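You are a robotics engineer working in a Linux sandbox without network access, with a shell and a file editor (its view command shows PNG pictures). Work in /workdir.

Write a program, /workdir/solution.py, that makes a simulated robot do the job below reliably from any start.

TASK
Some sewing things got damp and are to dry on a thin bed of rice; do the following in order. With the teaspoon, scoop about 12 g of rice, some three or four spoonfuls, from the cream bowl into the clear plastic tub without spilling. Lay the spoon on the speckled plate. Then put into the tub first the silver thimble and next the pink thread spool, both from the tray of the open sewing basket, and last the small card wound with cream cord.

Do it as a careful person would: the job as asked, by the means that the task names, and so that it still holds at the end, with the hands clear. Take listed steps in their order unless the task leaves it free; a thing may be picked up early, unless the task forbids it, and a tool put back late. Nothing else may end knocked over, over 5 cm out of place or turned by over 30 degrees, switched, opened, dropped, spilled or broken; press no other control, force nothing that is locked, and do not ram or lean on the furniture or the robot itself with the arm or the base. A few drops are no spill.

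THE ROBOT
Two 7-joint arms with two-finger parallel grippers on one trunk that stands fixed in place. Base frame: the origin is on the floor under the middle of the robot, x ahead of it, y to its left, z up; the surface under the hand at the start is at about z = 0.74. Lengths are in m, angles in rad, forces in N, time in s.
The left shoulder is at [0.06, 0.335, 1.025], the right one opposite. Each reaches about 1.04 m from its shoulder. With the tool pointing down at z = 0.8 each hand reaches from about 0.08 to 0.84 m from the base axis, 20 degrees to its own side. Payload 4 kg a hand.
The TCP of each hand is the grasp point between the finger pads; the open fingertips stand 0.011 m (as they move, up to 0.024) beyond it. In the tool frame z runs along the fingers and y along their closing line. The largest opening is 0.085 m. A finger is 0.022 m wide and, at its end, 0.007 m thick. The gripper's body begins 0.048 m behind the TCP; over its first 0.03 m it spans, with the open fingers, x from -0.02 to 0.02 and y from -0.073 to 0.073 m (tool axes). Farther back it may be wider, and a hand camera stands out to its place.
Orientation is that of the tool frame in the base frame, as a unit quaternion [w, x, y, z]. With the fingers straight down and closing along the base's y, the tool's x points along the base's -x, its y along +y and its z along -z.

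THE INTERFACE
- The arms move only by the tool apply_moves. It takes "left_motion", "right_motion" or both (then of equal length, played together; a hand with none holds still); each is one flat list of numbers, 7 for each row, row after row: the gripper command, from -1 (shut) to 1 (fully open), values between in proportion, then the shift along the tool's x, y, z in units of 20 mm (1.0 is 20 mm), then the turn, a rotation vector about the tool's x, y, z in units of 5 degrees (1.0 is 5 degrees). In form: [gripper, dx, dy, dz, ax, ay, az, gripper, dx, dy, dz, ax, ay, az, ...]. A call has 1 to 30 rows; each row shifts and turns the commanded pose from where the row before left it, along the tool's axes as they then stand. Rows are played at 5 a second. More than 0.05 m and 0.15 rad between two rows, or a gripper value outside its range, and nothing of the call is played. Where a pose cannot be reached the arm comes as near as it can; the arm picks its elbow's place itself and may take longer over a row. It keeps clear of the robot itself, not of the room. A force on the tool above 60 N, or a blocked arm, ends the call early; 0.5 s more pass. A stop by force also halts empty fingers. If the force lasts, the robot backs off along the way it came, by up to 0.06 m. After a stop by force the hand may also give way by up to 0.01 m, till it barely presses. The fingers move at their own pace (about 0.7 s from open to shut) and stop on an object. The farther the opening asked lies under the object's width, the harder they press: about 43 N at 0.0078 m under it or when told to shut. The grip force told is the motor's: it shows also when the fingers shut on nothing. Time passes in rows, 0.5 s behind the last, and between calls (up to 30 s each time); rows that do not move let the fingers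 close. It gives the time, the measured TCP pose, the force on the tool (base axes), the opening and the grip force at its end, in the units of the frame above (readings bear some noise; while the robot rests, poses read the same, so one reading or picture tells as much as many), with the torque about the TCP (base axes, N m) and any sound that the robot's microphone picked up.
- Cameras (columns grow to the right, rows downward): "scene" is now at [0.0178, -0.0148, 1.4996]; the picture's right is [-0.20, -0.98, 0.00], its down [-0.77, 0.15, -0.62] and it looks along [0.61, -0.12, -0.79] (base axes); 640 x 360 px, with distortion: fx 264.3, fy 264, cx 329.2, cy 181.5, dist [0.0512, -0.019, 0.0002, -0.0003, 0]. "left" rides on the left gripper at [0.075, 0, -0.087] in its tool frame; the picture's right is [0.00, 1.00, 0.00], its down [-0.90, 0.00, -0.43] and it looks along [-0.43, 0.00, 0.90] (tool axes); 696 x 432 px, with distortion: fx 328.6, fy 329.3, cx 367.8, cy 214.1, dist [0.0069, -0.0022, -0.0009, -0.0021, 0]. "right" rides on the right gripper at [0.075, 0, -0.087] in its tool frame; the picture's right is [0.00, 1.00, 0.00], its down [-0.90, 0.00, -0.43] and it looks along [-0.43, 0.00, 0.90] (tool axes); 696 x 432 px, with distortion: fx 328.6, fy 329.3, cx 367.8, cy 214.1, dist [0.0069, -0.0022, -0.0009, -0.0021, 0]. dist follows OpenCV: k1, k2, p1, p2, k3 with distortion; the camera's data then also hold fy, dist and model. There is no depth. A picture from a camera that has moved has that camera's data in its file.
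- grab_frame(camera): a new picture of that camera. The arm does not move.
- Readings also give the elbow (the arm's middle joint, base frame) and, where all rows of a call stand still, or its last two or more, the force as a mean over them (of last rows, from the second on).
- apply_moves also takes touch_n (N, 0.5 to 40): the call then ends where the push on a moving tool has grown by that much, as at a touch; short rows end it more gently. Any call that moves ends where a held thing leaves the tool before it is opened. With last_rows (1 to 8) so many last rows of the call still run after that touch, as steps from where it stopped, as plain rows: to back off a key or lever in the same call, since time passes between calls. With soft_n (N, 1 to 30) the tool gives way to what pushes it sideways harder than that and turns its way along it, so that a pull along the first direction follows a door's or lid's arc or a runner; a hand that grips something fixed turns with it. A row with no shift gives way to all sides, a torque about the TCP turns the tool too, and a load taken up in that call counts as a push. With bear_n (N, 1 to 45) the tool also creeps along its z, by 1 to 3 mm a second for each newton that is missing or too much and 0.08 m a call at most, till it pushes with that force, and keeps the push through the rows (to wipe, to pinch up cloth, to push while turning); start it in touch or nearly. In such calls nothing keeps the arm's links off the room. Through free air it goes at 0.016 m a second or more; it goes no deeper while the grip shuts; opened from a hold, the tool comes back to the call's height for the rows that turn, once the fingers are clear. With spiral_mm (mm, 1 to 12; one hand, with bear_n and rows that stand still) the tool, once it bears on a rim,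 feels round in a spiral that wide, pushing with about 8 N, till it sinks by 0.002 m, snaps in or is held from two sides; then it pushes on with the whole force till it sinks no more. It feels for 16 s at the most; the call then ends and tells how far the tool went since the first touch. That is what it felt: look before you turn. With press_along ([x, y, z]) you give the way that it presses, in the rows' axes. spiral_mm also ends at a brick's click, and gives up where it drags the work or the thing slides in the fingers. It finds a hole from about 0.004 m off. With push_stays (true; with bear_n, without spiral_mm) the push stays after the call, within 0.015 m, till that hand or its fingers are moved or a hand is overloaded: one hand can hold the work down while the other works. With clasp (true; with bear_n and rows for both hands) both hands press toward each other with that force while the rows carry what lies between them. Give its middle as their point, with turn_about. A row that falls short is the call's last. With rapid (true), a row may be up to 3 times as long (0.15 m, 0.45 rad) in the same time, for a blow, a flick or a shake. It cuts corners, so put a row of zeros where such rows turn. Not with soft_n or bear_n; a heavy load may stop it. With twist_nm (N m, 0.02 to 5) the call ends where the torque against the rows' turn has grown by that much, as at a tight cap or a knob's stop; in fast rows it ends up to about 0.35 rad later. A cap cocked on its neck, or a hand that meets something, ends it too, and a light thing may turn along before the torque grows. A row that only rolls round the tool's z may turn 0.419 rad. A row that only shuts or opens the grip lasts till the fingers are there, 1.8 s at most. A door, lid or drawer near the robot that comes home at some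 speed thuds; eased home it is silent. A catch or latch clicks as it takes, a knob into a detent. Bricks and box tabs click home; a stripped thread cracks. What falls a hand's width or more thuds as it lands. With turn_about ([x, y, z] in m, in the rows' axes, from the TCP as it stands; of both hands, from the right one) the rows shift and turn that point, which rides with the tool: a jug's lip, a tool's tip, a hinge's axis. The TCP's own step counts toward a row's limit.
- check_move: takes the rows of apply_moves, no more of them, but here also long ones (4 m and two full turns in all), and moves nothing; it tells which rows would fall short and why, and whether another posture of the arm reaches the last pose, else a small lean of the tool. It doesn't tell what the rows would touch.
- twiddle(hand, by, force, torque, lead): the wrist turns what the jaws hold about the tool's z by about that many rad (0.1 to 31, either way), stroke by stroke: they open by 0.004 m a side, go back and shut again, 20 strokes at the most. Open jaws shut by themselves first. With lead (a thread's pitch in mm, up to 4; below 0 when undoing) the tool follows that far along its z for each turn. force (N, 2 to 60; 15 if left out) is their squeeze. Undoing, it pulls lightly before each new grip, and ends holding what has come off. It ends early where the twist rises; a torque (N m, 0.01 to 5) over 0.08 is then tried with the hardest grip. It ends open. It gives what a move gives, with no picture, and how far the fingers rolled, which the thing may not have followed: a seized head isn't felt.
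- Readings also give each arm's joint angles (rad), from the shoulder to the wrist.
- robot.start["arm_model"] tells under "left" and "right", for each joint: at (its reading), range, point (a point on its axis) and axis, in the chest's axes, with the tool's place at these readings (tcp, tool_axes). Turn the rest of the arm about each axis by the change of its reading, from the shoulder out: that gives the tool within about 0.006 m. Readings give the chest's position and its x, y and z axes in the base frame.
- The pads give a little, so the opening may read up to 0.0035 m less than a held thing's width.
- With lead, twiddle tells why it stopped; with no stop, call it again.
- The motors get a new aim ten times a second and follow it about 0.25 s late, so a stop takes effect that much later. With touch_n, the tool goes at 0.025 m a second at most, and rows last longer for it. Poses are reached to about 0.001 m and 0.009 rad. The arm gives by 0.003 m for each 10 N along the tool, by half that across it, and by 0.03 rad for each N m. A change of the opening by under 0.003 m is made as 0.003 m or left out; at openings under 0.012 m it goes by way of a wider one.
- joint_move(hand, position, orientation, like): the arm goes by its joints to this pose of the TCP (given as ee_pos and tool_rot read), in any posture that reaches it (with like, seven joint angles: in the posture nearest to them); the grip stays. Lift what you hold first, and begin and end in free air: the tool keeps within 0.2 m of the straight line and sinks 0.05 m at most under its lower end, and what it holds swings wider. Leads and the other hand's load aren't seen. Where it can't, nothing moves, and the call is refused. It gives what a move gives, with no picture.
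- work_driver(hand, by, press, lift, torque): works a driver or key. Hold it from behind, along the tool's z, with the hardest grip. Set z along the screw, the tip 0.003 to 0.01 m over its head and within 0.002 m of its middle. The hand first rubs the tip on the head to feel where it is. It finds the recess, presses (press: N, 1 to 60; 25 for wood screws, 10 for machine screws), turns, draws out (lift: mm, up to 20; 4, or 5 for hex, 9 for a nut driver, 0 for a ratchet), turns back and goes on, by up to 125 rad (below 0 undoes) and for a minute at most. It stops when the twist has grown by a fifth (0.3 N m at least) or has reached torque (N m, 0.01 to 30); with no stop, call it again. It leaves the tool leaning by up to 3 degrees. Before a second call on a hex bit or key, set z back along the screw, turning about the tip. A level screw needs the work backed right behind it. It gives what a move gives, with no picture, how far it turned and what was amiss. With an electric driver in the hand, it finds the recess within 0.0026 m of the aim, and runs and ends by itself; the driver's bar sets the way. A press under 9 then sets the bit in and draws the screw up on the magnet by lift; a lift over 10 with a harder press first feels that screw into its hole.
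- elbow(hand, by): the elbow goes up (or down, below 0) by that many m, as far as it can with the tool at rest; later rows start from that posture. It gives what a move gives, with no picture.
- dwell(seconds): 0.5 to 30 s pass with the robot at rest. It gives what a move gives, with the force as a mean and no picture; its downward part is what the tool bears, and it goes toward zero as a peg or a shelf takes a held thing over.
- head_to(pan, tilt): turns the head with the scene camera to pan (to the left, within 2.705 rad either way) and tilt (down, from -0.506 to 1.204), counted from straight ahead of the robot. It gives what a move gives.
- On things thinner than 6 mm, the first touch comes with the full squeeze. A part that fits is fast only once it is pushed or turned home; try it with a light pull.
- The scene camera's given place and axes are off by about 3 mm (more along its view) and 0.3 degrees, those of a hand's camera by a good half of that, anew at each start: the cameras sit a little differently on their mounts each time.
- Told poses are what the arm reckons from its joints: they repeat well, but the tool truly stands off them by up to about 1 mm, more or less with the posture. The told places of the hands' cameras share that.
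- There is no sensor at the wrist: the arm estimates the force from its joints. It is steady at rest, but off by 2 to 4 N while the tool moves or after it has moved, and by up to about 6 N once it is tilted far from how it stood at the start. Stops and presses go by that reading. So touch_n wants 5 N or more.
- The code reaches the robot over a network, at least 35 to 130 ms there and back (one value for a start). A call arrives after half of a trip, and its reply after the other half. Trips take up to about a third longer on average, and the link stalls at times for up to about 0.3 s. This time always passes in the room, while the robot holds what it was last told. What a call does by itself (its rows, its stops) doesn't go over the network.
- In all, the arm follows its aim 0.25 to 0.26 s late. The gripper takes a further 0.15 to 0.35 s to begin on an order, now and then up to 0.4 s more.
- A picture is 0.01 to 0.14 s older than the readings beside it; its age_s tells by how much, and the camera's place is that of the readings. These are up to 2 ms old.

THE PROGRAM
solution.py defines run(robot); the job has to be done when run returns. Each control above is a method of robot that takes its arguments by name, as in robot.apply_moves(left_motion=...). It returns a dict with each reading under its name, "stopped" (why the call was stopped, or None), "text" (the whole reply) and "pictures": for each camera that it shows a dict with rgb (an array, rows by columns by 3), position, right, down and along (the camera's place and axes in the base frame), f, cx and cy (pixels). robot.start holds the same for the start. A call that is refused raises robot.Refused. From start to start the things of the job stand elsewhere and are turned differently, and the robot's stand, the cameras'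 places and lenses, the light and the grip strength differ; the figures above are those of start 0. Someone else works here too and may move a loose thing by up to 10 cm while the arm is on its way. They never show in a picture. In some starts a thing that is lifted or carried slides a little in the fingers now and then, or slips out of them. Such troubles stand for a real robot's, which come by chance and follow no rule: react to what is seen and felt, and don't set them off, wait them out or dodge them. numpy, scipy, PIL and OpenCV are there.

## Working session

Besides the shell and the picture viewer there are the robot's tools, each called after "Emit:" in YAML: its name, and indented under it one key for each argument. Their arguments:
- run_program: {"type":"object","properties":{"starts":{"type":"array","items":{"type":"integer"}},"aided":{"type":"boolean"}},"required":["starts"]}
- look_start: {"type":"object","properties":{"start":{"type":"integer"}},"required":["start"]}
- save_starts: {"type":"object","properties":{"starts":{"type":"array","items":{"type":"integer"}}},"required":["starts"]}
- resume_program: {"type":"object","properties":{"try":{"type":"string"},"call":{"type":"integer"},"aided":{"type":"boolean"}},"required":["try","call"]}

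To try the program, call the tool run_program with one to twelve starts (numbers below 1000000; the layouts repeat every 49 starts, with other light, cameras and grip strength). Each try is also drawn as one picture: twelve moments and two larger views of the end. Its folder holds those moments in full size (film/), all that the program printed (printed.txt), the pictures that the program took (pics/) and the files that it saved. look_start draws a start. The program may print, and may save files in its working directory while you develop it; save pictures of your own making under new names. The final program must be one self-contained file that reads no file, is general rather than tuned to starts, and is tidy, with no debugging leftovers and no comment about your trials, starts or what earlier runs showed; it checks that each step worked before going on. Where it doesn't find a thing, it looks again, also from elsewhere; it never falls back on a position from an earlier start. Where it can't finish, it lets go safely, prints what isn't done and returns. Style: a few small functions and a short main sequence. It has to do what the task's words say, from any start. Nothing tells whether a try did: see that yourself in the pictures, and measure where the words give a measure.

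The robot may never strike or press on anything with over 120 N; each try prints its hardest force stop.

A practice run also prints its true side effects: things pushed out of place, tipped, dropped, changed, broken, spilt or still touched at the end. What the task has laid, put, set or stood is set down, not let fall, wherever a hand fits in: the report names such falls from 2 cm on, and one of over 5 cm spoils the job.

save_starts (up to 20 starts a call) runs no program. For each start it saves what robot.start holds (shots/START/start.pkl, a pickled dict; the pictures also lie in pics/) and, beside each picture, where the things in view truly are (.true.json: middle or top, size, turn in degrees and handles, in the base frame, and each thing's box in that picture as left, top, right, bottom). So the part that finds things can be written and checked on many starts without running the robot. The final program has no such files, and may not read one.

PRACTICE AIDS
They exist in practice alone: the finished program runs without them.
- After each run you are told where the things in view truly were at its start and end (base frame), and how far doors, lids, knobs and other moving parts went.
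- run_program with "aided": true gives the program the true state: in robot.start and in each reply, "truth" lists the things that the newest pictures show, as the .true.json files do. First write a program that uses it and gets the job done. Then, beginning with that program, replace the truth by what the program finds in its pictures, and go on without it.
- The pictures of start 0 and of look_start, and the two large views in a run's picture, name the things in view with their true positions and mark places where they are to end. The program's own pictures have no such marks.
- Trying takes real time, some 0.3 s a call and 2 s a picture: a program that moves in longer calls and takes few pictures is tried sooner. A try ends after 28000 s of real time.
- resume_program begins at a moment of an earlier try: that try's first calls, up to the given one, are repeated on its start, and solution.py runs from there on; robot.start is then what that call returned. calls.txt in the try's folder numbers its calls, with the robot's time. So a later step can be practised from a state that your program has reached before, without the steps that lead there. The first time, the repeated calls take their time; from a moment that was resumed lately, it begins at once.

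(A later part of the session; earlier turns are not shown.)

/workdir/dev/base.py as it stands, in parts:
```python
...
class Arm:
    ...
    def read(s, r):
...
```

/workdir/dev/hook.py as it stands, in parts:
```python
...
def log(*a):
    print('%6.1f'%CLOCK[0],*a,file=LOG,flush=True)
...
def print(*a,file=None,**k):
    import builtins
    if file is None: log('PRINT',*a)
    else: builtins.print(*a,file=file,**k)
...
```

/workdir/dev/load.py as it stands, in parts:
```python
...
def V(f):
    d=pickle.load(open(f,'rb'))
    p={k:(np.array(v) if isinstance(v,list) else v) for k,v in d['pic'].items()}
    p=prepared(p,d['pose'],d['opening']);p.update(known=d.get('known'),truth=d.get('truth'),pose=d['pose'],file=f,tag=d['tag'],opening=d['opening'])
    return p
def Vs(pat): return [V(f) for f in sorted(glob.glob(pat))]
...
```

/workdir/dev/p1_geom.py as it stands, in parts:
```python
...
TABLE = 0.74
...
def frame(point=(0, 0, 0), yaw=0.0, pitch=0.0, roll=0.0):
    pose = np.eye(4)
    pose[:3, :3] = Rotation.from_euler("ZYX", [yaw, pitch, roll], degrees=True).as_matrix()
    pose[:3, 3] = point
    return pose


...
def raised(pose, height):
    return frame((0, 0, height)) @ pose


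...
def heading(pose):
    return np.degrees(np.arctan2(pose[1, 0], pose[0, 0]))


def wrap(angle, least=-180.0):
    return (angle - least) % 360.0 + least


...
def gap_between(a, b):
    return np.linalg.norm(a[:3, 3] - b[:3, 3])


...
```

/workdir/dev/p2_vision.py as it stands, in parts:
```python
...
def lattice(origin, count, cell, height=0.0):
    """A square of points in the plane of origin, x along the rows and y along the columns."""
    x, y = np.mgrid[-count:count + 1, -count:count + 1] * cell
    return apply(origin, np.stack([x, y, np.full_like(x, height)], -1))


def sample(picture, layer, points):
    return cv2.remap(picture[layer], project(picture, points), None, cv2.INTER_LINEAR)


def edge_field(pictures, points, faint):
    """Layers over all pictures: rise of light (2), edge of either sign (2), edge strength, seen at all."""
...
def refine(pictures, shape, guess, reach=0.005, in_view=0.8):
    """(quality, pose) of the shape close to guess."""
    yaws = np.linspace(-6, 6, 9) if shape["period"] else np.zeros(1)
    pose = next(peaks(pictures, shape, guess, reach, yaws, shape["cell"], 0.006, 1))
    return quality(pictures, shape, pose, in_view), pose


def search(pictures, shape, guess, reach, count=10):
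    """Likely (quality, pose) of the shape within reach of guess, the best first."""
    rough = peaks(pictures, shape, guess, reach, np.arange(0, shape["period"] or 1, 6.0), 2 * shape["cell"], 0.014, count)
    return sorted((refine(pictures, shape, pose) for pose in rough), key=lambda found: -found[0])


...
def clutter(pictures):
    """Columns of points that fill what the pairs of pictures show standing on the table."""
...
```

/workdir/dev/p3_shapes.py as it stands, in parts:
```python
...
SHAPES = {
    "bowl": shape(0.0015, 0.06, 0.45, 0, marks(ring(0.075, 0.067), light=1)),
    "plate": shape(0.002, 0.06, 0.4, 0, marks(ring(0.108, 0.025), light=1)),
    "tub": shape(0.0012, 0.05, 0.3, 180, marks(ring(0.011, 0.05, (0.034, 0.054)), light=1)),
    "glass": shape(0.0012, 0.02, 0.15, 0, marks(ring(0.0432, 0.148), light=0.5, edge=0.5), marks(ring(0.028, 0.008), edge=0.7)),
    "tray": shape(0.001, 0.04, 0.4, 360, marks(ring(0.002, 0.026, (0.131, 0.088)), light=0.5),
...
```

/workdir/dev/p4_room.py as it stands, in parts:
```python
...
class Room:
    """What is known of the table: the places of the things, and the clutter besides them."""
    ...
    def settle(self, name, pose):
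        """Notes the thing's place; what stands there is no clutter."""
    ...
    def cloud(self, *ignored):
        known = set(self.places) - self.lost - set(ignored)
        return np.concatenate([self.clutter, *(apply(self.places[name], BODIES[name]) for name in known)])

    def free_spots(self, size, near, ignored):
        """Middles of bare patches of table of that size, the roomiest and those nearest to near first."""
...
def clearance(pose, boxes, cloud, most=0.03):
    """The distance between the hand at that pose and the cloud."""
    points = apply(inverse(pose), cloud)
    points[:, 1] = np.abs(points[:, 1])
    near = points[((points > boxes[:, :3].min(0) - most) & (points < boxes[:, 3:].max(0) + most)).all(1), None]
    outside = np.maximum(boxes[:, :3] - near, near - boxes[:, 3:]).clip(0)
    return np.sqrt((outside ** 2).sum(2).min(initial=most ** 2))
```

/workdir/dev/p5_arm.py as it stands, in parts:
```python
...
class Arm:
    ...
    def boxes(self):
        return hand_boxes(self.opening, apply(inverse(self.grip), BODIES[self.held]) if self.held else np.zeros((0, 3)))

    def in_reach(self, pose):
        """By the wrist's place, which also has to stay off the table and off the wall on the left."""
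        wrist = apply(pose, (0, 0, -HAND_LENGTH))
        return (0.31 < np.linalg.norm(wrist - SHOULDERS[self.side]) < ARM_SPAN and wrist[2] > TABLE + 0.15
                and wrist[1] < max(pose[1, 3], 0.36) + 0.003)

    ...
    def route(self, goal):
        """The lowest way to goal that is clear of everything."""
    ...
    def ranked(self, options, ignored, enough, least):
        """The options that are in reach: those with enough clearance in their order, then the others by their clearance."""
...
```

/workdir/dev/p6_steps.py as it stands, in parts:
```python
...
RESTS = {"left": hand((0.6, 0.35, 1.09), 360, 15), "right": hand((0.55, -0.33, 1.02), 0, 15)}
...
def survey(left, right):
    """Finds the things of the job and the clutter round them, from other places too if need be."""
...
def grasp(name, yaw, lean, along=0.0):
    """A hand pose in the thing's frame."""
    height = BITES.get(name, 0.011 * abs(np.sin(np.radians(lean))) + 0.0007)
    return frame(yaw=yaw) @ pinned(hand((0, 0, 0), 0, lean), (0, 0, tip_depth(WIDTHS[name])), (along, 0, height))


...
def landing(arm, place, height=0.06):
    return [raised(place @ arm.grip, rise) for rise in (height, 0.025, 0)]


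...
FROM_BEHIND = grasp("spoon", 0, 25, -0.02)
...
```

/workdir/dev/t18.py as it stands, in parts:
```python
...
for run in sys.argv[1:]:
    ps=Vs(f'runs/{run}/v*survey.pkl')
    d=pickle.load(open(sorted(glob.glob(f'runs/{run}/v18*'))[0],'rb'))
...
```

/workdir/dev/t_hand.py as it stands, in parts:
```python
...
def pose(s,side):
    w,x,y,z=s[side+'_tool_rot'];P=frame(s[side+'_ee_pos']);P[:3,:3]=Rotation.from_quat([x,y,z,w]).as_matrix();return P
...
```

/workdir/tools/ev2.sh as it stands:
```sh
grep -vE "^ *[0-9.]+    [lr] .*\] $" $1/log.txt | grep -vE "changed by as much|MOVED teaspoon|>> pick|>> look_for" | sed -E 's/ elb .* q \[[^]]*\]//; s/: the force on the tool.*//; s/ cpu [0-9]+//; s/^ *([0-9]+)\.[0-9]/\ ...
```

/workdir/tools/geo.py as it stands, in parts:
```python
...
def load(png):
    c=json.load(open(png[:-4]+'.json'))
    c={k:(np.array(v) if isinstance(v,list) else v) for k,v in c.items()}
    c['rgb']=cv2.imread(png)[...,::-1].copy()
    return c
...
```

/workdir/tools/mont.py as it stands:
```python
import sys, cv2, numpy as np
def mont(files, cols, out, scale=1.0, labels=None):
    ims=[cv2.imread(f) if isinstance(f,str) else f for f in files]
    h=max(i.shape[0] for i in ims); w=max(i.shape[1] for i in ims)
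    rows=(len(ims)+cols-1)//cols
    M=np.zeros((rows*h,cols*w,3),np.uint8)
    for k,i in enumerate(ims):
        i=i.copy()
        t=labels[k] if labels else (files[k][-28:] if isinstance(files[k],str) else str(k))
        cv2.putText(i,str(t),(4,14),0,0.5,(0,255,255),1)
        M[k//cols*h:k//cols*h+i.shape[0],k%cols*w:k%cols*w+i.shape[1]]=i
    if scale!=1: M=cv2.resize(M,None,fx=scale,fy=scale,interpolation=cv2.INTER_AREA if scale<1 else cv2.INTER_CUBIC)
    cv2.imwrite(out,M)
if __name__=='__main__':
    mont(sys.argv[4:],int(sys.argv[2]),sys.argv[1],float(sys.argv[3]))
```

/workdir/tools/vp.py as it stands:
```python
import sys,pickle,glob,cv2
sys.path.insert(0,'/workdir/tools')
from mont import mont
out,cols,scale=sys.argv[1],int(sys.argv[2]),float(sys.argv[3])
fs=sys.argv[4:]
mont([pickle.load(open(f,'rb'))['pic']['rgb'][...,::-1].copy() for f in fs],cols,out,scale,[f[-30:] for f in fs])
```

View /workdir/view/s.png

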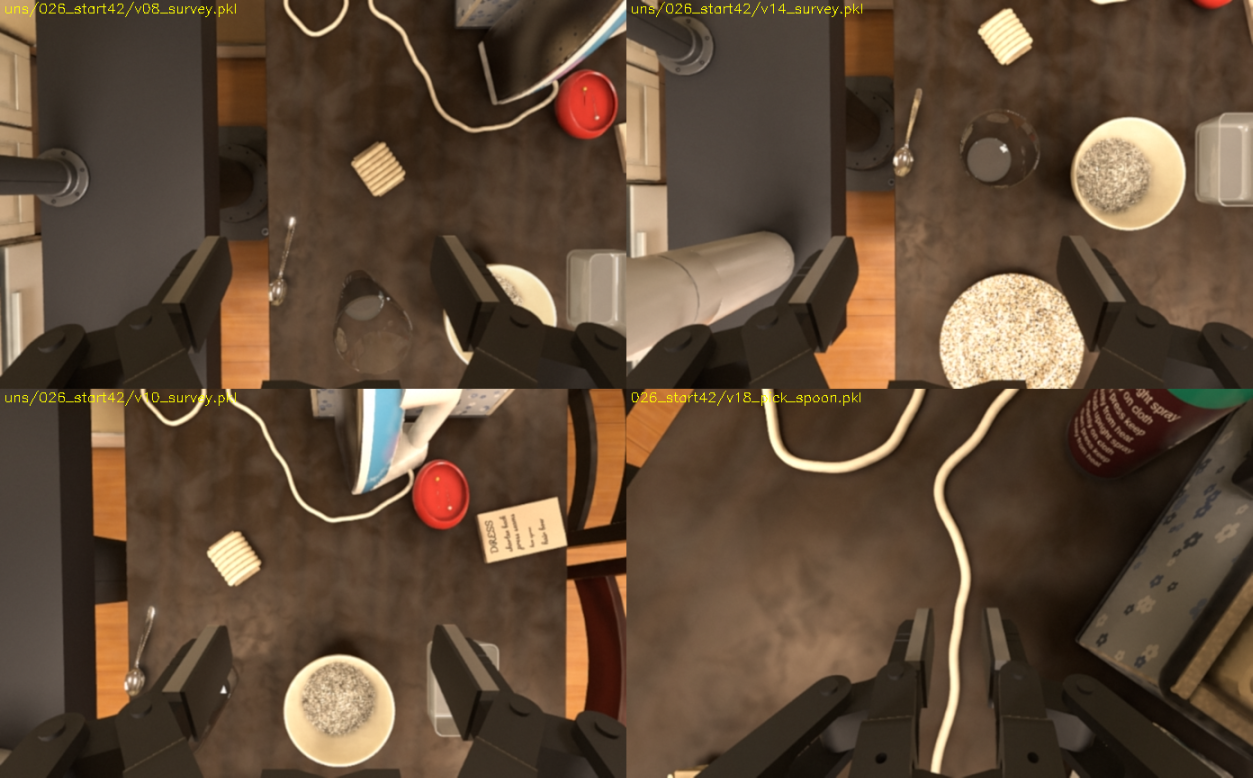

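```bash
cd /workdir && sh tools/ev2.sh runs/026_start37 130 | head -40; echo ------; sh tools/ev2.sh runs/026_start40 130 | head -70; echo -----; sh tools/ev2.sh runs/026_start34 130 | tail -22
```

```text
0 >> survey
50 FIND bowl True 0.98 (-2 2)
50 FIND tub True 0.73 (-4 2) 0
50 FIND plate True 0.97 (-2 3)
50 FIND spoon True 0.54 (-2 2) 0
50 FIND card True 0.60 (-2 2) -1
50 FIND glass True 0.31 (-2 2)
50 FIND tray True 0.67 (-1 -1) 0
66 TROUBLE pick the right hand has no room
73 CONFIRM spoon True 0.50 (-0 0) 0
79 >> put_on_table
79 PRINT Trouble: the right hand has no room.
79 >> put_on_table
79 PRINT Trouble: the right hand has no room.
79 >> put_on_table
79 PRINT Trouble: the right hand has no room.
79 >> put_on_table
79 PRINT Trouble: the right hand has no room.
79 >> put_on_table
79 PRINT Trouble: the right hand has no room.
79 >> put_on_table
99 PRINT Not done: rice into the tub, spoon onto the plate, thimble into the tub, spool into the tub, card into the tub.
99 END
------
0 >> survey
50 FIND bowl True 0.95 (2 2)
50 FIND tub True 0.29 (-0 2) -0
50 FIND plate True 0.94 (3 5)
50 FIND spoon True 0.52 (3 1) 0
50 FIND card True 0.39 (2 0) -0
50 FIND glass True 0.27 (3 2)
50 FIND tray True 0.69 (-2 -1) 0
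66 TROUBLE pick the right hand has no room
71 CONFIRM spoon True 0.51 (2 -1) 0
77 >> put_on_table
95 CONFIRM spoon True 0.45 (-2 -1) 0
101 >> scoop
104 INHAND 20 spoon off (1 1 0) tilt 0 vs 0
104 CONFIRM bowl True 0.93 (-2 0)
119 >> pour tub
123 INHAND 21 spoon off (0 1 1) tilt 3 vs 0
123 CONFIRM tub True 0.66 (-3 -1) -0
133 INHAND 22 spoon off (-9 1 -2) tilt 28 vs 25
133 CONFIRM tub True 0.95 (-0 2) -0
133 << rice mm2 1668 g 5.3
133 << spoon_slide 0.0173
133 >> put_on_table
146 CONFIRM spoon True 0.38 (1 -2) 0
152    r (616 -411 815) yaw -30 gap 0.0 ['stopped in row 4 (right hand): the held thing left the tool; the commanded pose is now t
152 TROUBLE pick the spoon slipped out
152 PRINT Trouble: the spoon slipped out.
155 CONFIRM tub True 0.81 (-0 1) -0
155 << rice mm2 1636 g 5.2
163 FIND spoon True 0.32 upturned spoon (0 -2 6) y-27/-30.0 tilt 0
169 CONFIRM spoon True 0.41 upturned spoon (1 -1 6) y-30/-30.0 tilt 0
175 >> turn_over
195    l (420 -24 1066) yaw -84 gap 0.0 ['stopped in row 1 (left hand): the held thing left the tool; the commanded pose is now th
198 PRINT Trouble: the spoon did not change hands.
201 INHAND 29 spoon off (-7 -0 -1) tilt 30 vs 25
201 CONFIRM tub True 0.79 (-0 2) -0
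201 << rice mm2 1690 g 5.3
201 << spoon_slide 0.011
201 >> turn_over
214 PRINT Trouble: the spoon did not change hands.
217 INHAND 30 spoon off (-7 0 -1) tilt 30 vs 25
217 CONFIRM tub True 0.81 (-0 2) -0
217 << rice mm2 1719 g 5.4
217 << spoon_slide 0.0108
217 >> turn_over
229 PRINT Trouble: the spoon did not change hands.
233 INHAND 31 spoon off (-6 -1 -2) tilt 30 vs 25
233 CONFIRM tub True 0.78 (-0 2) -0
233 << rice mm2 1714 g 5.4
233 << spoon_slide 0.011
233 >> turn_over
245 PRINT Trouble: the spoon did not change hands.
253 >> put_on_table
269 PRINT Not done: rice into the tub, spoon onto the plate, thimble into the tub, spool into the tub, card into the tub.
269 END
-----
307 >> put_in_tub spool
318 FIND spool True 0.98 (-2 -2)
320 CONFIRM spool True 0.96 (-1 -1)
326 >> put_on_table
349 MOVED thread spool (835 350 825) -> (472 109 755) yaw 90.0 tilt 0
349 CONFIRM spool True 0.98 (-0 -1)
359 INHAND 47 spool off (-0 -0 -0) tilt 0 vs 0
359 CONFIRM tub True 0.97 (0 -3) -0
367 MOVED thread spool (845 -151 853) -> (840 -152 761) yaw 91.0 tilt 7
367 << check_laid 1
367 >> put_in_tub card
372 CONFIRM card True 0.69 (-1 -2) 2
381 INHAND 50 card off (3 -1 -1) tilt 1 vs 0
381 CONFIRM tub True 0.87 (0 -2) -2
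388 MOVED notions tub (820 -178 765) -> (819 -182 765) yaw 90.0 tilt 0
388 MOVED thimble (803 -141 757) -> (802 -144 757) yaw 26.0 tilt 0
388 MOVED thread spool (840 -152 761) -> (839 -155 761) yaw 93.0 tilt 7
388 MOVED card of piping cord (823 -197 852) -> (807 -204 779) yaw -116.0 tilt 120
390 MOVED card of piping cord (807 -204 779) -> (807 -209 779) yaw -117.0 tilt 129
394 << check_laid 0
394 PRINT The card was set down in the tub, but it cannot be made out there.
397 END
```

View /workdir/runs/026_start37/film.png

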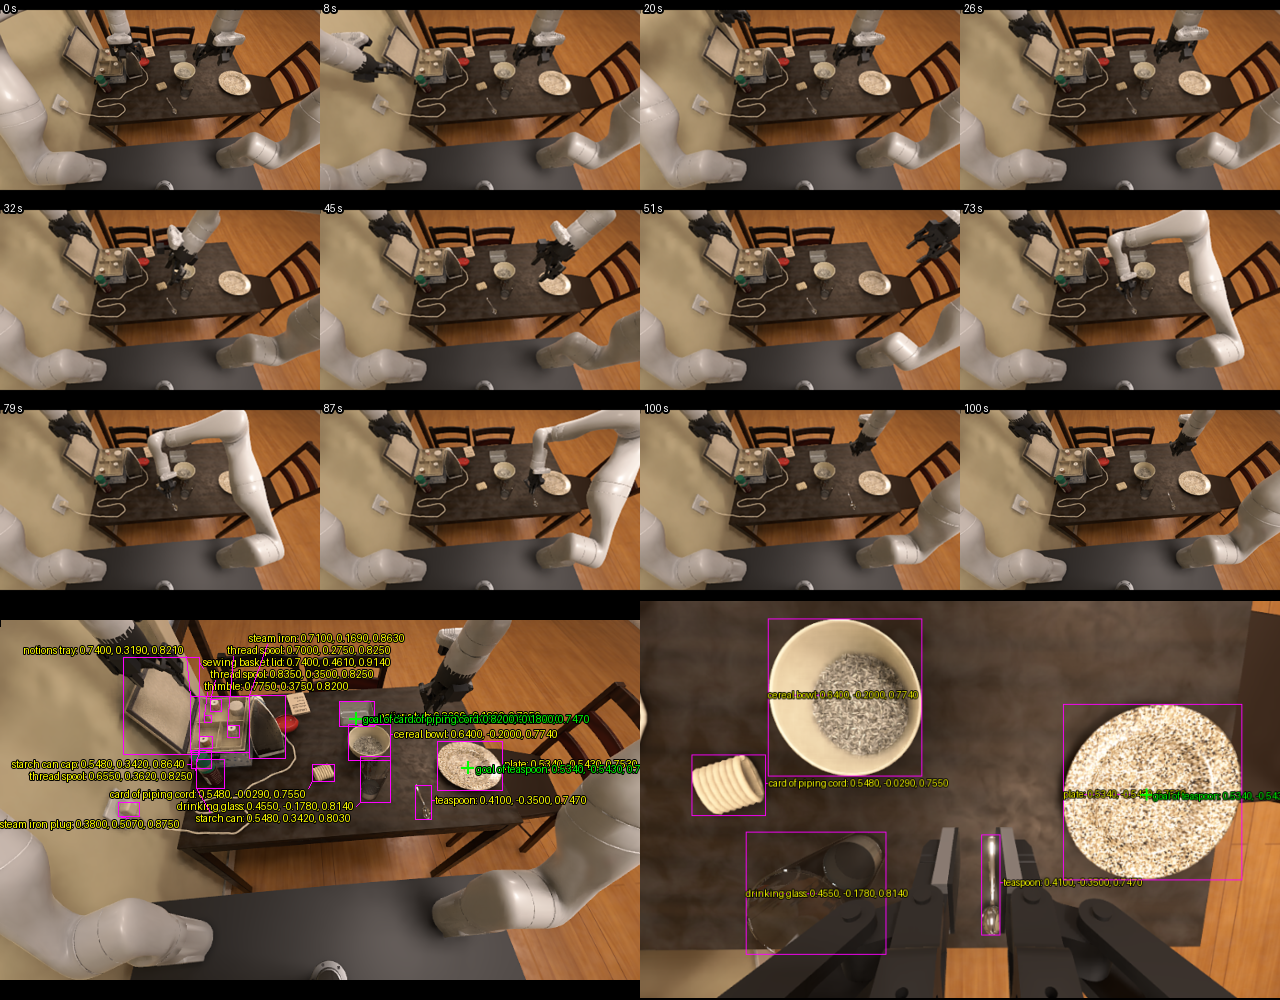

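```bash
cd /workdir && awk '$1>=366 && $1<=392' runs/026_start34/log.txt | sed -E 's/ elb .* q \[[^]]*\]//' | cut -c1-170; ls runs/026_start34/*.pkl | tail -8; python tools/vp.py view/s.png 2 0.9 runs/026_start34/v49*.pkl runs/026_start34/v50*.pkl runs/026_start34/v51*.pkl runs/026_start34/v53*.pkl
```

```text
 366.2    r (832 -151 814) yaw -0 gap 0.036 
 367.2    r (832 -150 874) yaw -0 gap 0.036 
 367.2 MOVED thread spool (845 -151 853) -> (840 -152 761) yaw 91.0 tilt 7
 367.2 << check_laid 1
 367.2 >> put_in_tub card
 367.2 >> pick card
 368.8    r (832 -150 873) yaw -0 gap 0.074 
 372.2    r (530 -35 820) yaw 12 gap 0.074 
 372.2 CONFIRM card True 0.69 (-1 -2) 2
 373.2    r (530 -36 791) yaw 13 gap 0.074 
 375.0    r (529 -36 770) yaw 13 gap 0.074 
 376.7    r (529 -36 770) yaw 13 gap 0.06 
 378.2    r (530 -36 820) yaw 13 gap 0.06 
 381.4    r (806 -196 868) yaw 0 gap 0.06 
 381.4 INHAND 50 card off (3 -1 -1) tilt 1 vs 0
 381.4 CONFIRM tub True 0.87 (0 -2) -2
 383.2    r (805 -196 804) yaw -2 gap 0.06 
 385.2    r (805 -196 792) yaw -1 gap 0.06 ['stopped in row 7 (right hand): the force on the tool changed by as much as was asked; the ']
 386.4    r (805 -196 793) yaw -1 gap 0.0668 
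 387.4    r (804 -195 809) yaw -2 gap 0.0668 
 388.5    r (804 -196 870) yaw -1 gap 0.0668 
 388.5 MOVED notions tub (820 -178 765) -> (819 -182 765) yaw 90.0 tilt 0
 388.5 MOVED thimble (803 -141 757) -> (802 -144 757) yaw 26.0 tilt 0
 388.5 MOVED thread spool (840 -152 761) -> (839 -155 761) yaw 93.0 tilt 7
 388.5 MOVED card of piping cord (823 -197 852) -> (807 -204 779) yaw -116.0 tilt 120
 390.6    r (728 -132 859) yaw -0 gap 0.0668 
 390.6 MOVED card of piping cord (807 -204 779) -> (807 -209 779) yaw -117.0 tilt 129
runs/026_start34/v47_put_in_tub_spool.pkl
runs/026_start34/v48_check_laid_spool.pkl
runs/026_start34/v49_pick_card.pkl
runs/026_start34/v50_put_in_tub_card.pkl
runs/026_start34/v51_check_laid_card.pkl
runs/026_start34/v52_check_laid_card.pkl
runs/026_start34/v53_check_laid_card.pkl
runs/026_start34/v54_check_laid_card.pkl
```

View /workdir/view/s.png

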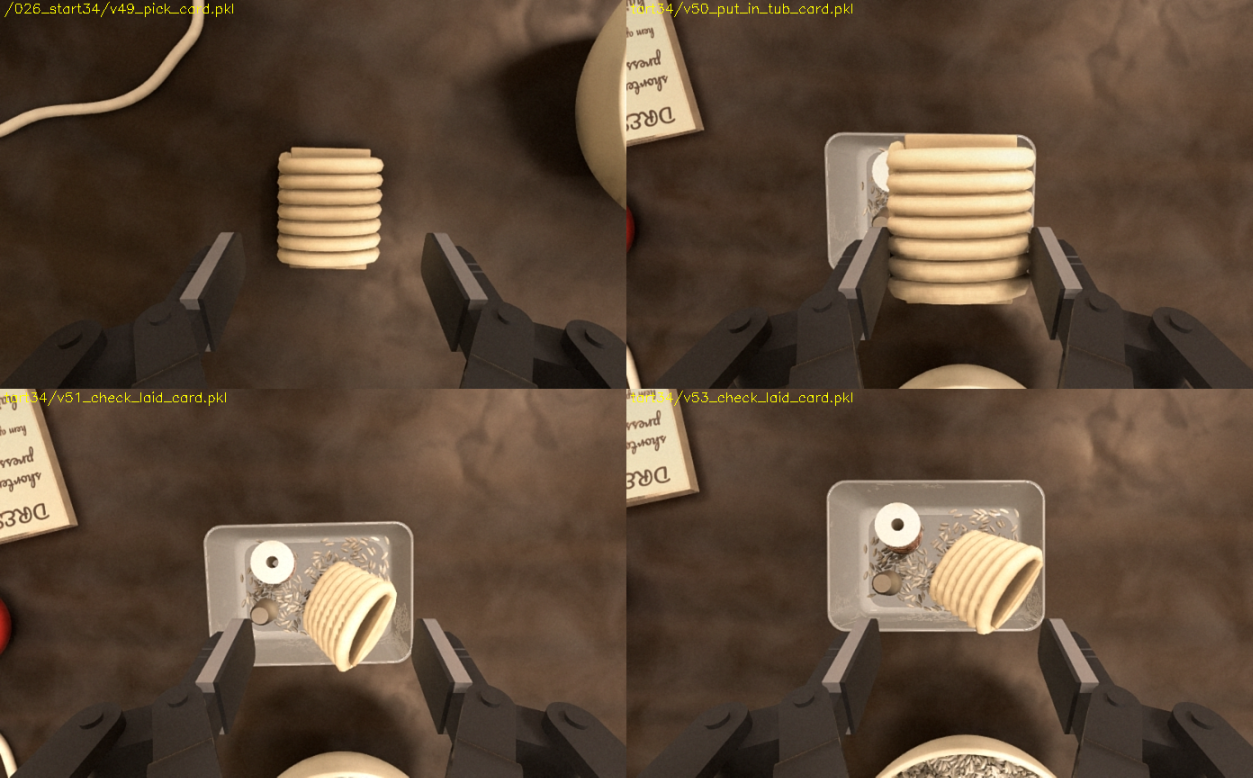

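```bash
cd /workdir && cat > tools/setdown.py <<'E'
import sys,re,glob
for d in sorted(sum([glob.glob(a) for a in sys.argv[1:]],[])):
    L=open(d+'/log.txt').read().split('\n');out=[];name=None
    for i,l in enumerate(L):
        if '>> put_in_tub' in l: name=l.split()[-1]
        if name and 'CONFIRM tub True' in l:
            mv=[x for x in L[i+1:i+12] if re.match(r' *[0-9.]+    r ',x)]
            z=[re.search(r'\((\S+) (\S+) (\S+)\)',x).group(3) for x in mv[:3]]
            m=[re.sub(r'.*-> ','',x) for x in L[i+1:i+14] if 'MOVED' in x and {'thimble':'thimble','spool':'spool','card':'card'}[name] in x]
            out.append('%s %s>%s%s %s'%(name[:2],z[0],z[1],'S' if 'stopped' in mv[1] else ' ', re.sub(r'yaw \S+ ','',m[0]) if m else ''))
    print(d[5:],' | '.join(out))
E
python tools/setdown.py 'runs/026*' 'runs/019*' 'runs/018*' 2>&1 | cut -c1-190
```

```text
Traceback (most recent call last):
  File "/workdir/tools/setdown.py", line 3, in <module>
    L=open(d+'/log.txt').read().split('\n');out=[];name=None
      ~~~~^^^^^^^^^^^^^^
FileNotFoundError: [Errno 2] No such file or directory: 'runs/018_start28/log.txt'
```

```bash
cd /workdir && python tools/setdown.py 'runs/026*' 'runs/019*' 2>&1 | cut -c1-190; ls runs | tr '\n' ' ' | cut -c1-1500; du -sh runs; df -h /workdir | tail -1
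```

```text
019_start18 
019_start20 
019_start22 th 806>782  (696 -90 757) tilt 20 | sp 809>784  (743 -93 762) tilt 6 | ca 804>780  (716 -142 764) tilt 6
019_start23 th 807>781  (702 -141 757) tilt 8 | sp 809>784  (742 -140 762) tilt 8 | ca 805>780  (720 -194 765) tilt 2
019_start24 th 807>781  (702 -134 757) tilt 15 | sp 809>784  (743 -140 761) tilt 8 | ca 804>784S (719 -188 763) tilt 3
019_start25 th 806>782  (808 -140 758) tilt 8 | sp 809>783  (843 -141 761) tilt 2 | ca 805>779  (820 -186 763) tilt 4
019_start26 th 806>781  (750 -140 757) tilt 4 | sp 809>784  (792 -145 762) tilt 1 | ca 808>808S  | ca 805>780  (769 -194 763) tilt 4
019_start27 th 805>780  (749 -146 756) tilt 14 | sp 808>783  (793 -150 762) tilt 3 | ca 804>779  (769 -197 764) tilt 9
019_start29 
019_start30 th 806>781  (801 -92 756) tilt 14 | sp 809>784  (838 -98 761) tilt 8 | ca 804>779  (819 -147 763) tilt 4
019_start31 th 805>780  (702 -146 757) tilt 1 | sp 809>783  (744 -148 762) tilt 10 | ca 805>782  (721 -201 763) tilt 4
019_start32 
026_start33 th 806>782  (791 -128 757) tilt 15 | sp 810>784  (834 -135 761) tilt 11 | ca 805>781  (815 -184 764) tilt 6
026_start34 th 807>779  (803 -141 757) tilt 0 | sp 808>784  (840 -152 761) tilt 7 | ca 804>792S (807 -204 779) tilt 120
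026_start35 th 806>782  (748 -89 758) tilt 14 | sp 809>783  (792 -97 760) tilt 6 | ca 804>779  (762 -145 764) tilt 7
026_start36 th 805>781  (747 -129 756) tilt 13 | sp 810>784  (791 -138 761) tilt 3 | ca 804>779  (766 -186 765) tilt 7
026_start37 
026_start38 th 807>782  (802 -140 758) tilt 10 | sp 809>784  (842 -146 761) tilt 8 | ca 803>781  (823 -193 764) tilt 171
026_start39 th 807>782  (791 -142 757) tilt 17 | sp 809>784  (843 -150 761) tilt 9 | ca 804>780  (812 -197 765) tilt 9
026_start40 
026_start41 th 806>782  (698 -89 757) tilt 10 | sp 809>782  (743 -99 762) tilt 9 | ca 806>780  (721 -151 764) tilt 5
026_start42 
026_start43 th 806>781  (750 -138 757) tilt 10 | sp 809>783  (791 -142 761) tilt 2 | ca 807>778  (762 -192 763) tilt 5
026_start44 th 807>782  (753 -88 758) tilt 6 | sp 809>784  (791 -89 761) tilt 7 | ca 806>780  (763 -135 764) tilt 7
004_start0 005_start0 006_start0 007_start0 008_start4 009_start1 009_start2 010_start10 010_start11 010_start12 010_start13 010_start14 010_start3 010_start32 010_start5 010_start6 010_start7 010_start8 010_start9 011_start15 011_start16 011_start6 011_start8 012_start1 012_start17 012_start18 012_start20 013_start18 013_start19 013_start20 013_start21 013_start28 013_start32 014_start19 015_start19 016_start21 017_start17 018_start28 019_start18 019_start20 019_start22 019_start23 019_start24 019_start25 019_start26 019_start27 019_start29 019_start30 019_start31 019_start32 020_start0 020_start22 020_start27 021_start22 021_start24 021_start27 022_start0 022_start22 023_start22 023_start27 024_start22 024_start27 025_start22 025_start27 026_start33 026_start34 026_start35 026_start36 026_start37 026_start38 026_start39 026_start40 026_start41 026_start42 026_start43 026_start44 
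3.8G	runs
/dev/vda        252G  5.5G   76G   7% /
```

```bash
cd /workdir && cat dev/fake.py; awk '$1>=66 && $1<=100' runs/026_start37/log.txt | cut -c1-150 | head -20
```

```text
exec(open('dev/load.py').read())
import json
if not os.path.exists('dev/clut.pkl'):
    pickle.dump(clutter(Vs('runs/011_start6/v*.pkl')),open('dev/clut.pkl','wb'))
CL=pickle.load(open('dev/clut.pkl','rb'))
def truth(k):
    T={}
    for c in ('scene','left','right'):
        for t in json.load(open(f'shots/{k}/pics/000_{c}.true.json'))['things']: T[t['name']]=t
    return T
class Fake:
    def __init__(s,k):
        s.start=pickle.load(open(f'shots/{k}/start.pkl','rb'));s.r=dict(s.start);s.t=0;s.calls=0;s.pics=0;s.log=[];s.width=.008
    def apply_moves(s,touch_n=None,**m):
        (key,rows),=m.items();side=key[:-7];s.calls+=1
        P=frame(s.r[side+'_ee_pos']);P[:3,:3]=Rotation.from_quat(np.roll(s.r[side+'_tool_rot'],-1)).as_matrix()
        for row in np.reshape(rows,(-1,7)):
            assert np.linalg.norm(row[1:4])*.02<=.05 and np.radians(np.linalg.norm(row[4:])*5)<=.15
            D=frame(row[1:4]*.02);D[:3,:3]=Rotation.from_rotvec(np.radians(row[4:]*5)).as_matrix();P=P@D;s.t+=.2
        s.t+=.6
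        s.r[side+'_ee_pos']=P[:3,3];s.r[side+'_tool_rot']=np.roll(Rotation.from_matrix(P[:3,:3]).as_quat(),1)
        s.r[side+'_finger_gap']=(row[0]+1)*.0425 if row[0]>-1 else s.width
        return dict(s.r,stopped=None)
    Refused=KeyboardInterrupt
    def elbow(s,**k): return dict(s.r)
    def check_move(s,**m): s.calls+=1;return {'every row is in reach':1}
def setup(k):
    rb=Fake(k);T=truth(k);room=Room()
    g=next(np.array(T[n]['centre'])-c for n,c in (('cereal bowl',(.59,-.2,0)),('drinking glass',(.405,-.178,0)),('notions tub',(.77,-.18,0))) if n in T);off=np.array([g[0],g[1],0])
    for n,c in dict(bowl=(.59,-.2,TABLE),tub=(.77,-.18,TABLE),glass=(.405,-.178,TABLE),tray=(.69,.319,.81),thimble=(.725,.375,.81),spool=(.785,.35,.81)).items(): room.places[n]=frame(off+c)
    for n in ('plate','spoon','card'):
        t=T.get(NAMES[n]) or dict(centre=(.4,-.45),yaw=0)
        if NAMES[n] not in T: print('no',n)
        room.places[n]=frame((*t['centre'][:2],TABLE),0 if n=='plate' else t['yaw'])
    room.clutter=CL[CL[:,1]>.06]+off+(.05,0,0)
    for n,p in list(room.places.items()): room.settle(n,p)
    return rb,room
Room.confirm=lambda s,n,p:True
check_laid=lambda *a:True
spoon_slide=lambda *a:0
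def rice_cover(p,t):
    c=np.zeros((65,105));n=room.spoonfuls
    for y in (-30,30,-5,12)[:n]: c[20:50,52+y-13:52+y+13]=1
    return c*(9 if n>3 else 1)
def _look(s): s.robot.pics+=1
Arm.look=_look
def _spots(self,size,near,ignored):
    spots=lattice(frame((0.52,-0.03,TABLE)),14,.02).reshape(-1,3)
    off=self.places['bowl'][:3,3]-(.59,-.2,TABLE)
    q=spots-off
    spots=spots[(q[:,0]>.23+size)&(q[:,1]<.2-np.clip(q[:,0]-.4,0,.2)*.7-size)]
    space = KDTree(self.cloud(ignored)[:, :2]).query(spots[:, :2])[0]
    merit = np.minimum(space, size + 0.07) - 0.2 * np.linalg.norm(spots[:, :2] - near[:2], axis=1)
    return spots[np.argsort(-merit)][:8]
Room.free_spots=_spots
_pick=pick
def pick(arm,name,grasps,**how):
    arm.robot.width=WIDTHS[name];_pick(arm,name,grasps,**how)
    arm.robot.log.append('%s%s y%d l%d'%(arm.side[0],name[:3],heading(arm.pose),np.degrees(np.arcsin(arm.pose[2,0]))))
_route=Arm.route
def route(s,goal):
    w=_route(s,goal)
    if w and s.held: s.robot.log.append('^%d'%(100*(max(p[2,3] for p in w)-TABLE)))
    return w
Arm.route=route
_begin=Arm.begin
def begin(s,options,**k):
    o=_begin(s,options,**k)
    if len(o)==5:
        S=o[0]@inverse(s.grip);E=o[-1]@inverse(s.grip)
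        s.robot.log.append('pour(%d,%d)'%(heading(S),np.degrees(np.arcsin(-E[2,1]))))
    return o
Arm.begin=begin
for k in eval(sys.argv[1]) if len(sys.argv)>1 else []:
    rb,room=setup(k);t=time.time()
    globals()['survey']=lambda l,r:(l.follow([RESTS['left']]),r.follow([overhead((.42,-.5,1.2),90)]))
    Room_=Room;globals()['Room']=lambda:room
    run(rb)
    globals()['Room']=Room_
    print(k,np.round(room.places['bowl'][:2,3],2),'%ds %dc %dp cpu%d'%(rb.t,rb.calls,rb.pics,time.time()-t),' '.join(rb.log),flush=True)
  66.3    r (440 -531 1089) yaw 90 gap 0.0223 elb (167 -509 1391) q [-1.0, 0.5, -0.5, 1.2, -0.1, 1.7, 2.1] 
  66.3 TROUBLE pick the right hand has no room
  66.3 >> pick spoon
  67.0    r (440 -531 1089) yaw 90 gap 0.0223 elb (167 -509 1391) q [-1.0, 0.5, -0.5, 1.2, -0.1, 1.7, 2.1] 
  73.4    r (433 -64 817) yaw -159 gap 0.0223 elb (418 -264 1236) q [0.2, 1.1, -0.8, 1.3, 0.5, 1.5, 2.5] 
  73.4 CONFIRM spoon True 0.50 (-0 0) 0
  74.7    r (436 -65 788) yaw -159 gap 0.0223 elb (426 -260 1220) q [0.2, 1.1, -0.7, 1.3, 0.5, 1.4, 2.5] 
  76.8    r (435 -65 767) yaw -159 gap 0.0223 elb (432 -259 1209) q [0.2, 1.1, -0.7, 1.3, 0.5, 1.4, 2.5] ['stopped in row 6 (right hand): the force on
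  78.0    r (436 -65 767) yaw -159 gap 0.0089 elb (432 -259 1209) q [0.2, 1.1, -0.7, 1.3, 0.5, 1.4, 2.5] 
  79.4    r (436 -65 816) yaw -159 gap 0.0089 elb (419 -264 1234) q [0.2, 1.1, -0.8, 1.3, 0.5, 1.5, 2.6] 
  79.4 >> put_on_table
  79.4 PRINT Trouble: the right hand has no room.
  79.4 >> put_on_table
  79.4 PRINT Trouble: the right hand has no room.
  79.4 >> put_on_table
  79.4 PRINT Trouble: the right hand has no room.
  79.4 >> put_on_table
  79.4 PRINT Trouble: the right hand has no room.
  79.4 >> put_on_table
  79.4 PRINT Trouble: the right hand has no room.
```

```bash
cd /workdir && cat > dev/replay.py <<'E'
exec(open('/workdir/dev/load.py').read())
class Stub:
    Refused=KeyboardInterrupt
    def __init__(s):
        s.start=pickle.load(open('/workdir/shots/0/start.pkl','rb'));s.r=dict(s.start);s.t=0;s.width=.008
    def apply_moves(s,touch_n=None,**m):
        (key,rows),=m.items();side=key[:-7]
        P=frame(s.r[side+'_ee_pos']);P[:3,:3]=Rotation.from_quat(np.roll(s.r[side+'_tool_rot'],-1)).as_matrix()
        for row in np.reshape(rows,(-1,7)):
            D=frame(row[1:4]*.02);D[:3,:3]=Rotation.from_rotvec(np.radians(row[4:]*5)).as_matrix();P=P@D;s.t+=.2
        s.put(side,P,(row[0]+1)*.0425 if row[0]>-1 else s.width)
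        return dict(s.r,stopped=None)
    def put(s,side,P,gap):
        s.r[side+'_ee_pos']=P[:3,3];s.r[side+'_tool_rot']=np.roll(Rotation.from_matrix(P[:3,:3]).as_quat(),1);s.r[side+'_finger_gap']=gap
    def elbow(s,**k): return dict(s.r)
    def check_move(s,**m): return {'every row is in reach':1}
def room_of(run):
    P=Vs(run+'/v*survey.pkl')[:18];room=Room()
    f=run+'/clutter.npy'
    if not os.path.exists(f): np.save(f,clutter(P))
    room.clutter=np.load(f);room.overview=P[::2]
    d=pickle.load(open(sorted(glob.glob(run+'/v18*'))[0],'rb'))
    for n,p in d['places'].items():
        if n in('thimble','spool'): room.places[n]=p;room.lost.add(n)
        else: room.settle(n,p)
    return room
E
cat > dev/t40.py <<'E'
exec(open('/workdir/dev/replay.py').read())
room=room_of('runs/026_start37');rb=Stub()
S=room.places['spoon'];G=grasp('spoon',0,10,-.035)
rb.put('right',raised(S@G,.05),.008);arm=Arm(rb,'right',room);arm.held='spoon';arm.grip=G;arm.command=-1
print(arm.pose[:3,3],room.extent)
sp=room.free_spots(.075,RESTS['right'][:3,3],'spoon');print(len(sp),sp[:10,:2].tolist())
for spot in sp[:6]:
  for yaw in (-30,-60,0,30):
    pl=frame(spot,yaw);L=landing(arm,pl,.04)
    print(spot[:2],yaw,any(arm.ranked([[pl@FROM_BEHIND]],None,.02,.02)),[arm.in_reach(p) for p in L],round(min(clearance(p,arm.boxes(),room.cloud('spoon')) for p in L),3),arm.route(L[0]) is not None)
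E
OMP_NUM_THREADS=1 python dev/t40.py
```

```text
[ 0.4236 -0.1792  1.0971] [[ 0.3264 -0.6479     inf]
 [ 0.874   0.471     -inf]]
5 [[0.41000000000000003, -0.35], [0.43000000000000005, -0.35], [0.41000000000000003, -0.37], [0.43000000000000005, -0.37], [0.41000000000000003, -0.39]]
[ 0.41 -0.35] -30 False [np.False_, np.False_, np.False_] 0.03 True
[ 0.41 -0.35] -60 False [np.True_, np.True_, np.True_] 0.029 True
[ 0.41 -0.35] 0 False [np.False_, np.False_, np.False_] 0.03 True
[ 0.41 -0.35] 30 False [np.False_, np.False_, np.False_] 0.03 True
[ 0.43 -0.35] -30 False [np.False_, np.False_, np.False_] 0.03 True
[ 0.43 -0.35] -60 False [np.True_, np.True_, np.True_] 0.021 True
[ 0.43 -0.35] 0 False [np.False_, np.False_, np.False_] 0.03 True
[ 0.43 -0.35] 30 False [np.False_, np.False_, np.False_] 0.03 True
[ 0.41 -0.37] -30 False [np.False_, np.False_, np.False_] 0.03 True
[ 0.41 -0.37] -60 False [np.True_, np.True_, np.True_] 0.03 True
[ 0.41 -0.37] 0 False [np.False_, np.False_, np.False_] 0.03 True
[ 0.41 -0.37] 30 False [np.False_, np.False_, np.False_] 0.03 True
[ 0.43 -0.37] -30 False [np.False_, np.False_, np.False_] 0.03 True
[ 0.43 -0.37] -60 False [np.True_, np.True_, np.True_] 0.023 True
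[ 0.43 -0.37] 0 False [np.False_, np.False_, np.False_] 0.03 True
[ 0.43 -0.37] 30 False [np.True_, np.False_, np.False_] 0.03 True
[ 0.41 -0.39] -30 False [np.False_, np.False_, np.False_] 0.024 True
[ 0.41 -0.39] -60 False [np.True_, np.True_, np.False_] 0.02 True
[ 0.41 -0.39] 0 False [np.False_, np.False_, np.False_] 0.03 True
[ 0.41 -0.39] 30 False [np.False_, np.False_, np.False_] 0.03 True
```

```bash
cd /workdir && cat > dev/t41.py <<'E'
exec(open('/workdir/dev/replay.py').read())
ims=[]
for run in sys.argv[1:]:
    room=room_of(run)
    points = lattice(frame((0.55, -0.15, TABLE)), 250, 0.002)
    field = edge_field(room.overview, points, 0.1)
    bare = (cv2.blur(field[4], (3, 3)) < 0.15) & (field[5] > 0.5)
    inside=((points > room.extent[0]) & (points < room.extent[1]))[..., :2].all(2)
    w=sum(sample(p,'free',points) for p in room.overview)
    rgb=sum(sample(p,'rgb',points)*sample(p,'free',points)[...,None] for p in room.overview)/np.maximum(w,1)[...,None]
    im=rgb[...,::-1].clip(0,255).astype(np.uint8);im[~bare,2]=255;im[~inside]//=2
    for s in room.free_spots(.075,RESTS['right'][:3,3],'spoon'):
        cv2.circle(im,(int((s[1]+.15)/.002+250),int((s[0]-.55)/.002+250)),2,(0,255,0),-1)
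    ims.append(np.ascontiguousarray(im[::-1,::-1]))
mont(ims,3,'view/s.png',.85,sys.argv[1:])
E
OMP_NUM_THREADS=1 python dev/t41.py runs/026_start37 runs/026_start33 runs/026_start40 runs/026_start41 runs/026_start42 runs/026_start44
```

```text
(no output)
```

View /workdir/view/s.png

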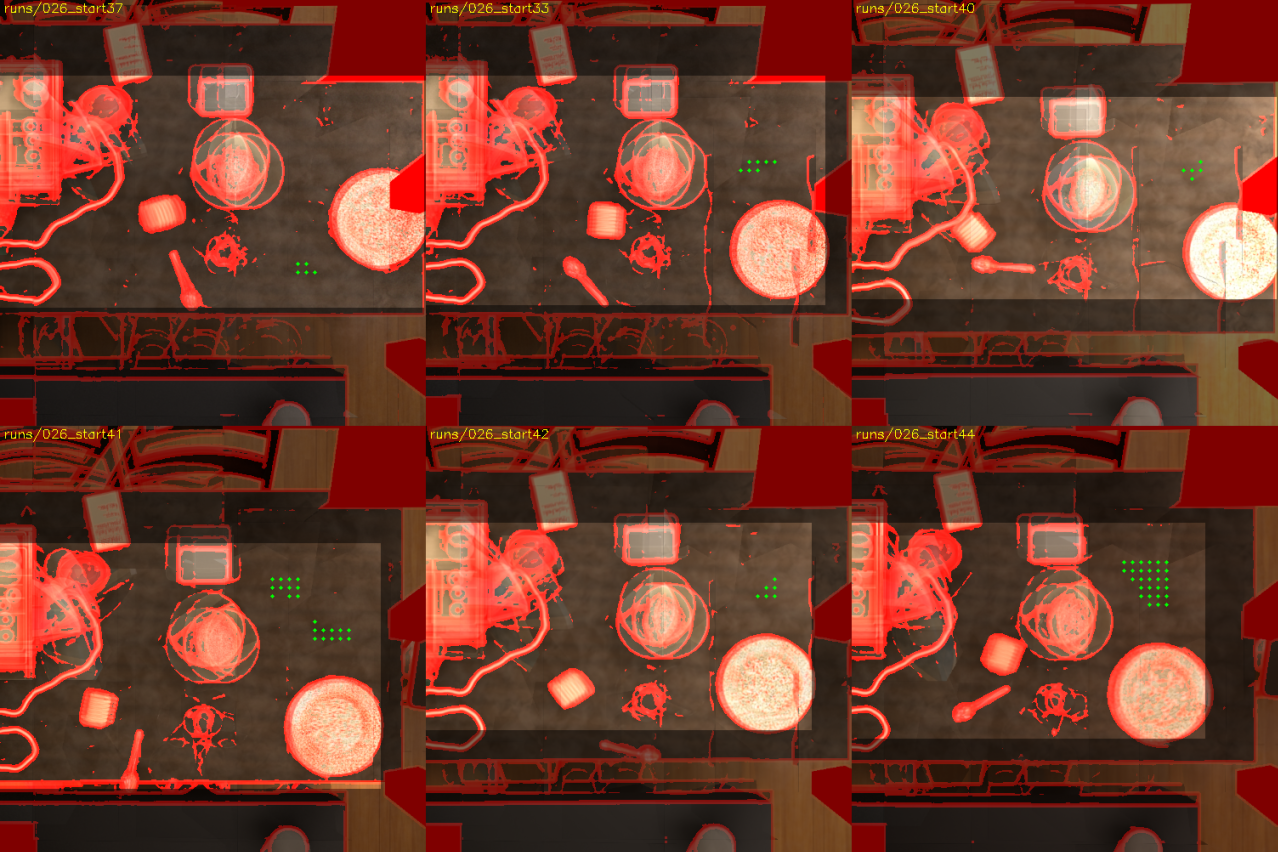

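```bash
cd /workdir && cat > dev/t42.py <<'E'
exec(open('/workdir/dev/load.py').read())
# candidates of the flat spoon in every survey
out=[]
for run in sorted(glob.glob('runs/0*'))[int(sys.argv[1])::2]:
    fs=sorted(glob.glob(run+'/v*survey.pkl'))
    if len(fs)!=18: continue
    P=[V(f) for f in fs[8::2]]
    t=next((t for p in P for t in p['truth'] or [] if t['name']=='teaspoon'),None)
    if not t: continue
    T=frame((*t['centre'][:2],TABLE),t['yaw'])
    c=[(q,pose) for q,pose in search(P,SHAPES['spoon'],frame((.55,-.2,TABLE)),.42)]
    qt,pt=refine(P,SHAPES['spoon'],T)
    ok=[gap_between(p,T)<.012 and abs(wrap(heading(p)-t['yaw']))<10 for q,p in c]
    print(run[5:],'true %.2f'%qt,'in list' if any(ok) else 'NOT IN LIST','false',' '.join('%.2f'%q for (q,p),o in zip(c,ok) if not o)[:20],flush=True)
    out.append((fs[8::2],pt,[p for (q,p),o in zip(c,ok) if not o]))
pickle.dump(out,open('dev/cand%s.pkl'%sys.argv[1],'wb'))
E
export OMP_NUM_THREADS=1; (python dev/t42.py 0 > /tmp/a0 &  python dev/t42.py 1 > /tmp/a1; wait); sort /tmp/a0 /tmp/a1 | paste - - | column -t -s $'\t'
```

```text
bash: column: command not found
```

```bash
sort /tmp/a0 /tmp/a1 | paste - -
```

```text
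013_start18 true 0.49 in list false 0.41 0.25 0.07 0.06 	013_start19 true 0.54 in list false 0.44 0.24 0.11 0.10 
013_start20 true 0.56 in list false 0.26 0.22 0.19 0.08 	013_start21 true 0.58 in list false 0.40 0.23 0.15 0.09 
013_start28 true 0.65 in list false 0.42 0.25 0.10 0.09 	013_start32 true 0.47 in list false 0.30 0.20 0.16 0.16 
019_start18 true 0.49 in list false 0.40 0.24 0.06 0.06 	019_start20 true 0.56 in list false 0.28 0.23 0.21 0.10 
019_start22 true 0.65 in list false 0.32 0.28 0.28 0.26 	019_start23 true 0.51 in list false 0.37 0.23 0.09 0.03 
019_start24 true 0.52 in list false 0.32 0.25 0.11 0.06 	019_start25 true 0.59 in list false 0.39 0.21 0.21 0.13 
019_start26 true 0.46 in list false 0.44 0.24 0.12 0.09 	019_start27 true 0.49 in list false 0.39 0.24 0.17 0.11 
019_start29 true 0.45 in list false 0.37 0.22 0.07 0.06 	019_start30 true 0.58 in list false 0.26 0.22 0.21 0.19 
019_start31 true 0.50 in list false 0.38 0.25 0.09 0.08 	019_start32 true 0.47 in list false 0.28 0.17 0.09 0.07 
021_start22 true 0.66 in list false 0.34 0.31 0.27 0.26 	021_start24 true 0.53 in list false 0.36 0.26 0.19 0.07 
021_start27 true 0.49 in list false 0.37 0.22 0.10 0.06 	022_start0 true 0.56 in list false 0.39 0.24 0.09 0.09 
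022_start22 true 0.67 in list false 0.32 0.29 0.28 0.28 	023_start22 true 0.65 in list false 0.30 0.28 0.26 0.24 
023_start27 true 0.47 in list false 0.41 0.19 0.09 0.06 	024_start22 true 0.66 in list false 0.35 0.28 0.26 0.25 
024_start27 true 0.50 in list false 0.36 0.20 0.18 0.09 	025_start22 true 0.63 in list false 0.31 0.27 0.25 0.25 
025_start27 true 0.47 in list false 0.36 0.21 0.07 0.05 	026_start33 true 0.56 in list false 0.33 0.21 0.17 0.05 
026_start34 true 0.57 in list false 0.40 0.23 0.20 0.15 	026_start35 true 0.62 in list false 0.32 0.25 0.23 0.10 
026_start36 true 0.58 in list false 0.40 0.25 0.08 0.08 	026_start37 true 0.53 in list false 0.40 0.24 0.19 0.15 
026_start38 true 0.56 in list false 0.41 0.24 0.24 0.06 	026_start39 true 0.51 in list false 0.41 0.22 0.15 0.12 
026_start40 true 0.55 in list false 0.38 0.23 0.14 0.08 	026_start41 true 0.54 in list false 0.33 0.31 0.24 0.23 
026_start42 true 0.39 in list false 0.43 0.26 0.11 0.06 	026_start43 true 0.66 in list false 0.35 0.26 0.18 0.11 
026_start44 true 0.58 in list false 0.33 0.27 0.25 0.13 	
```

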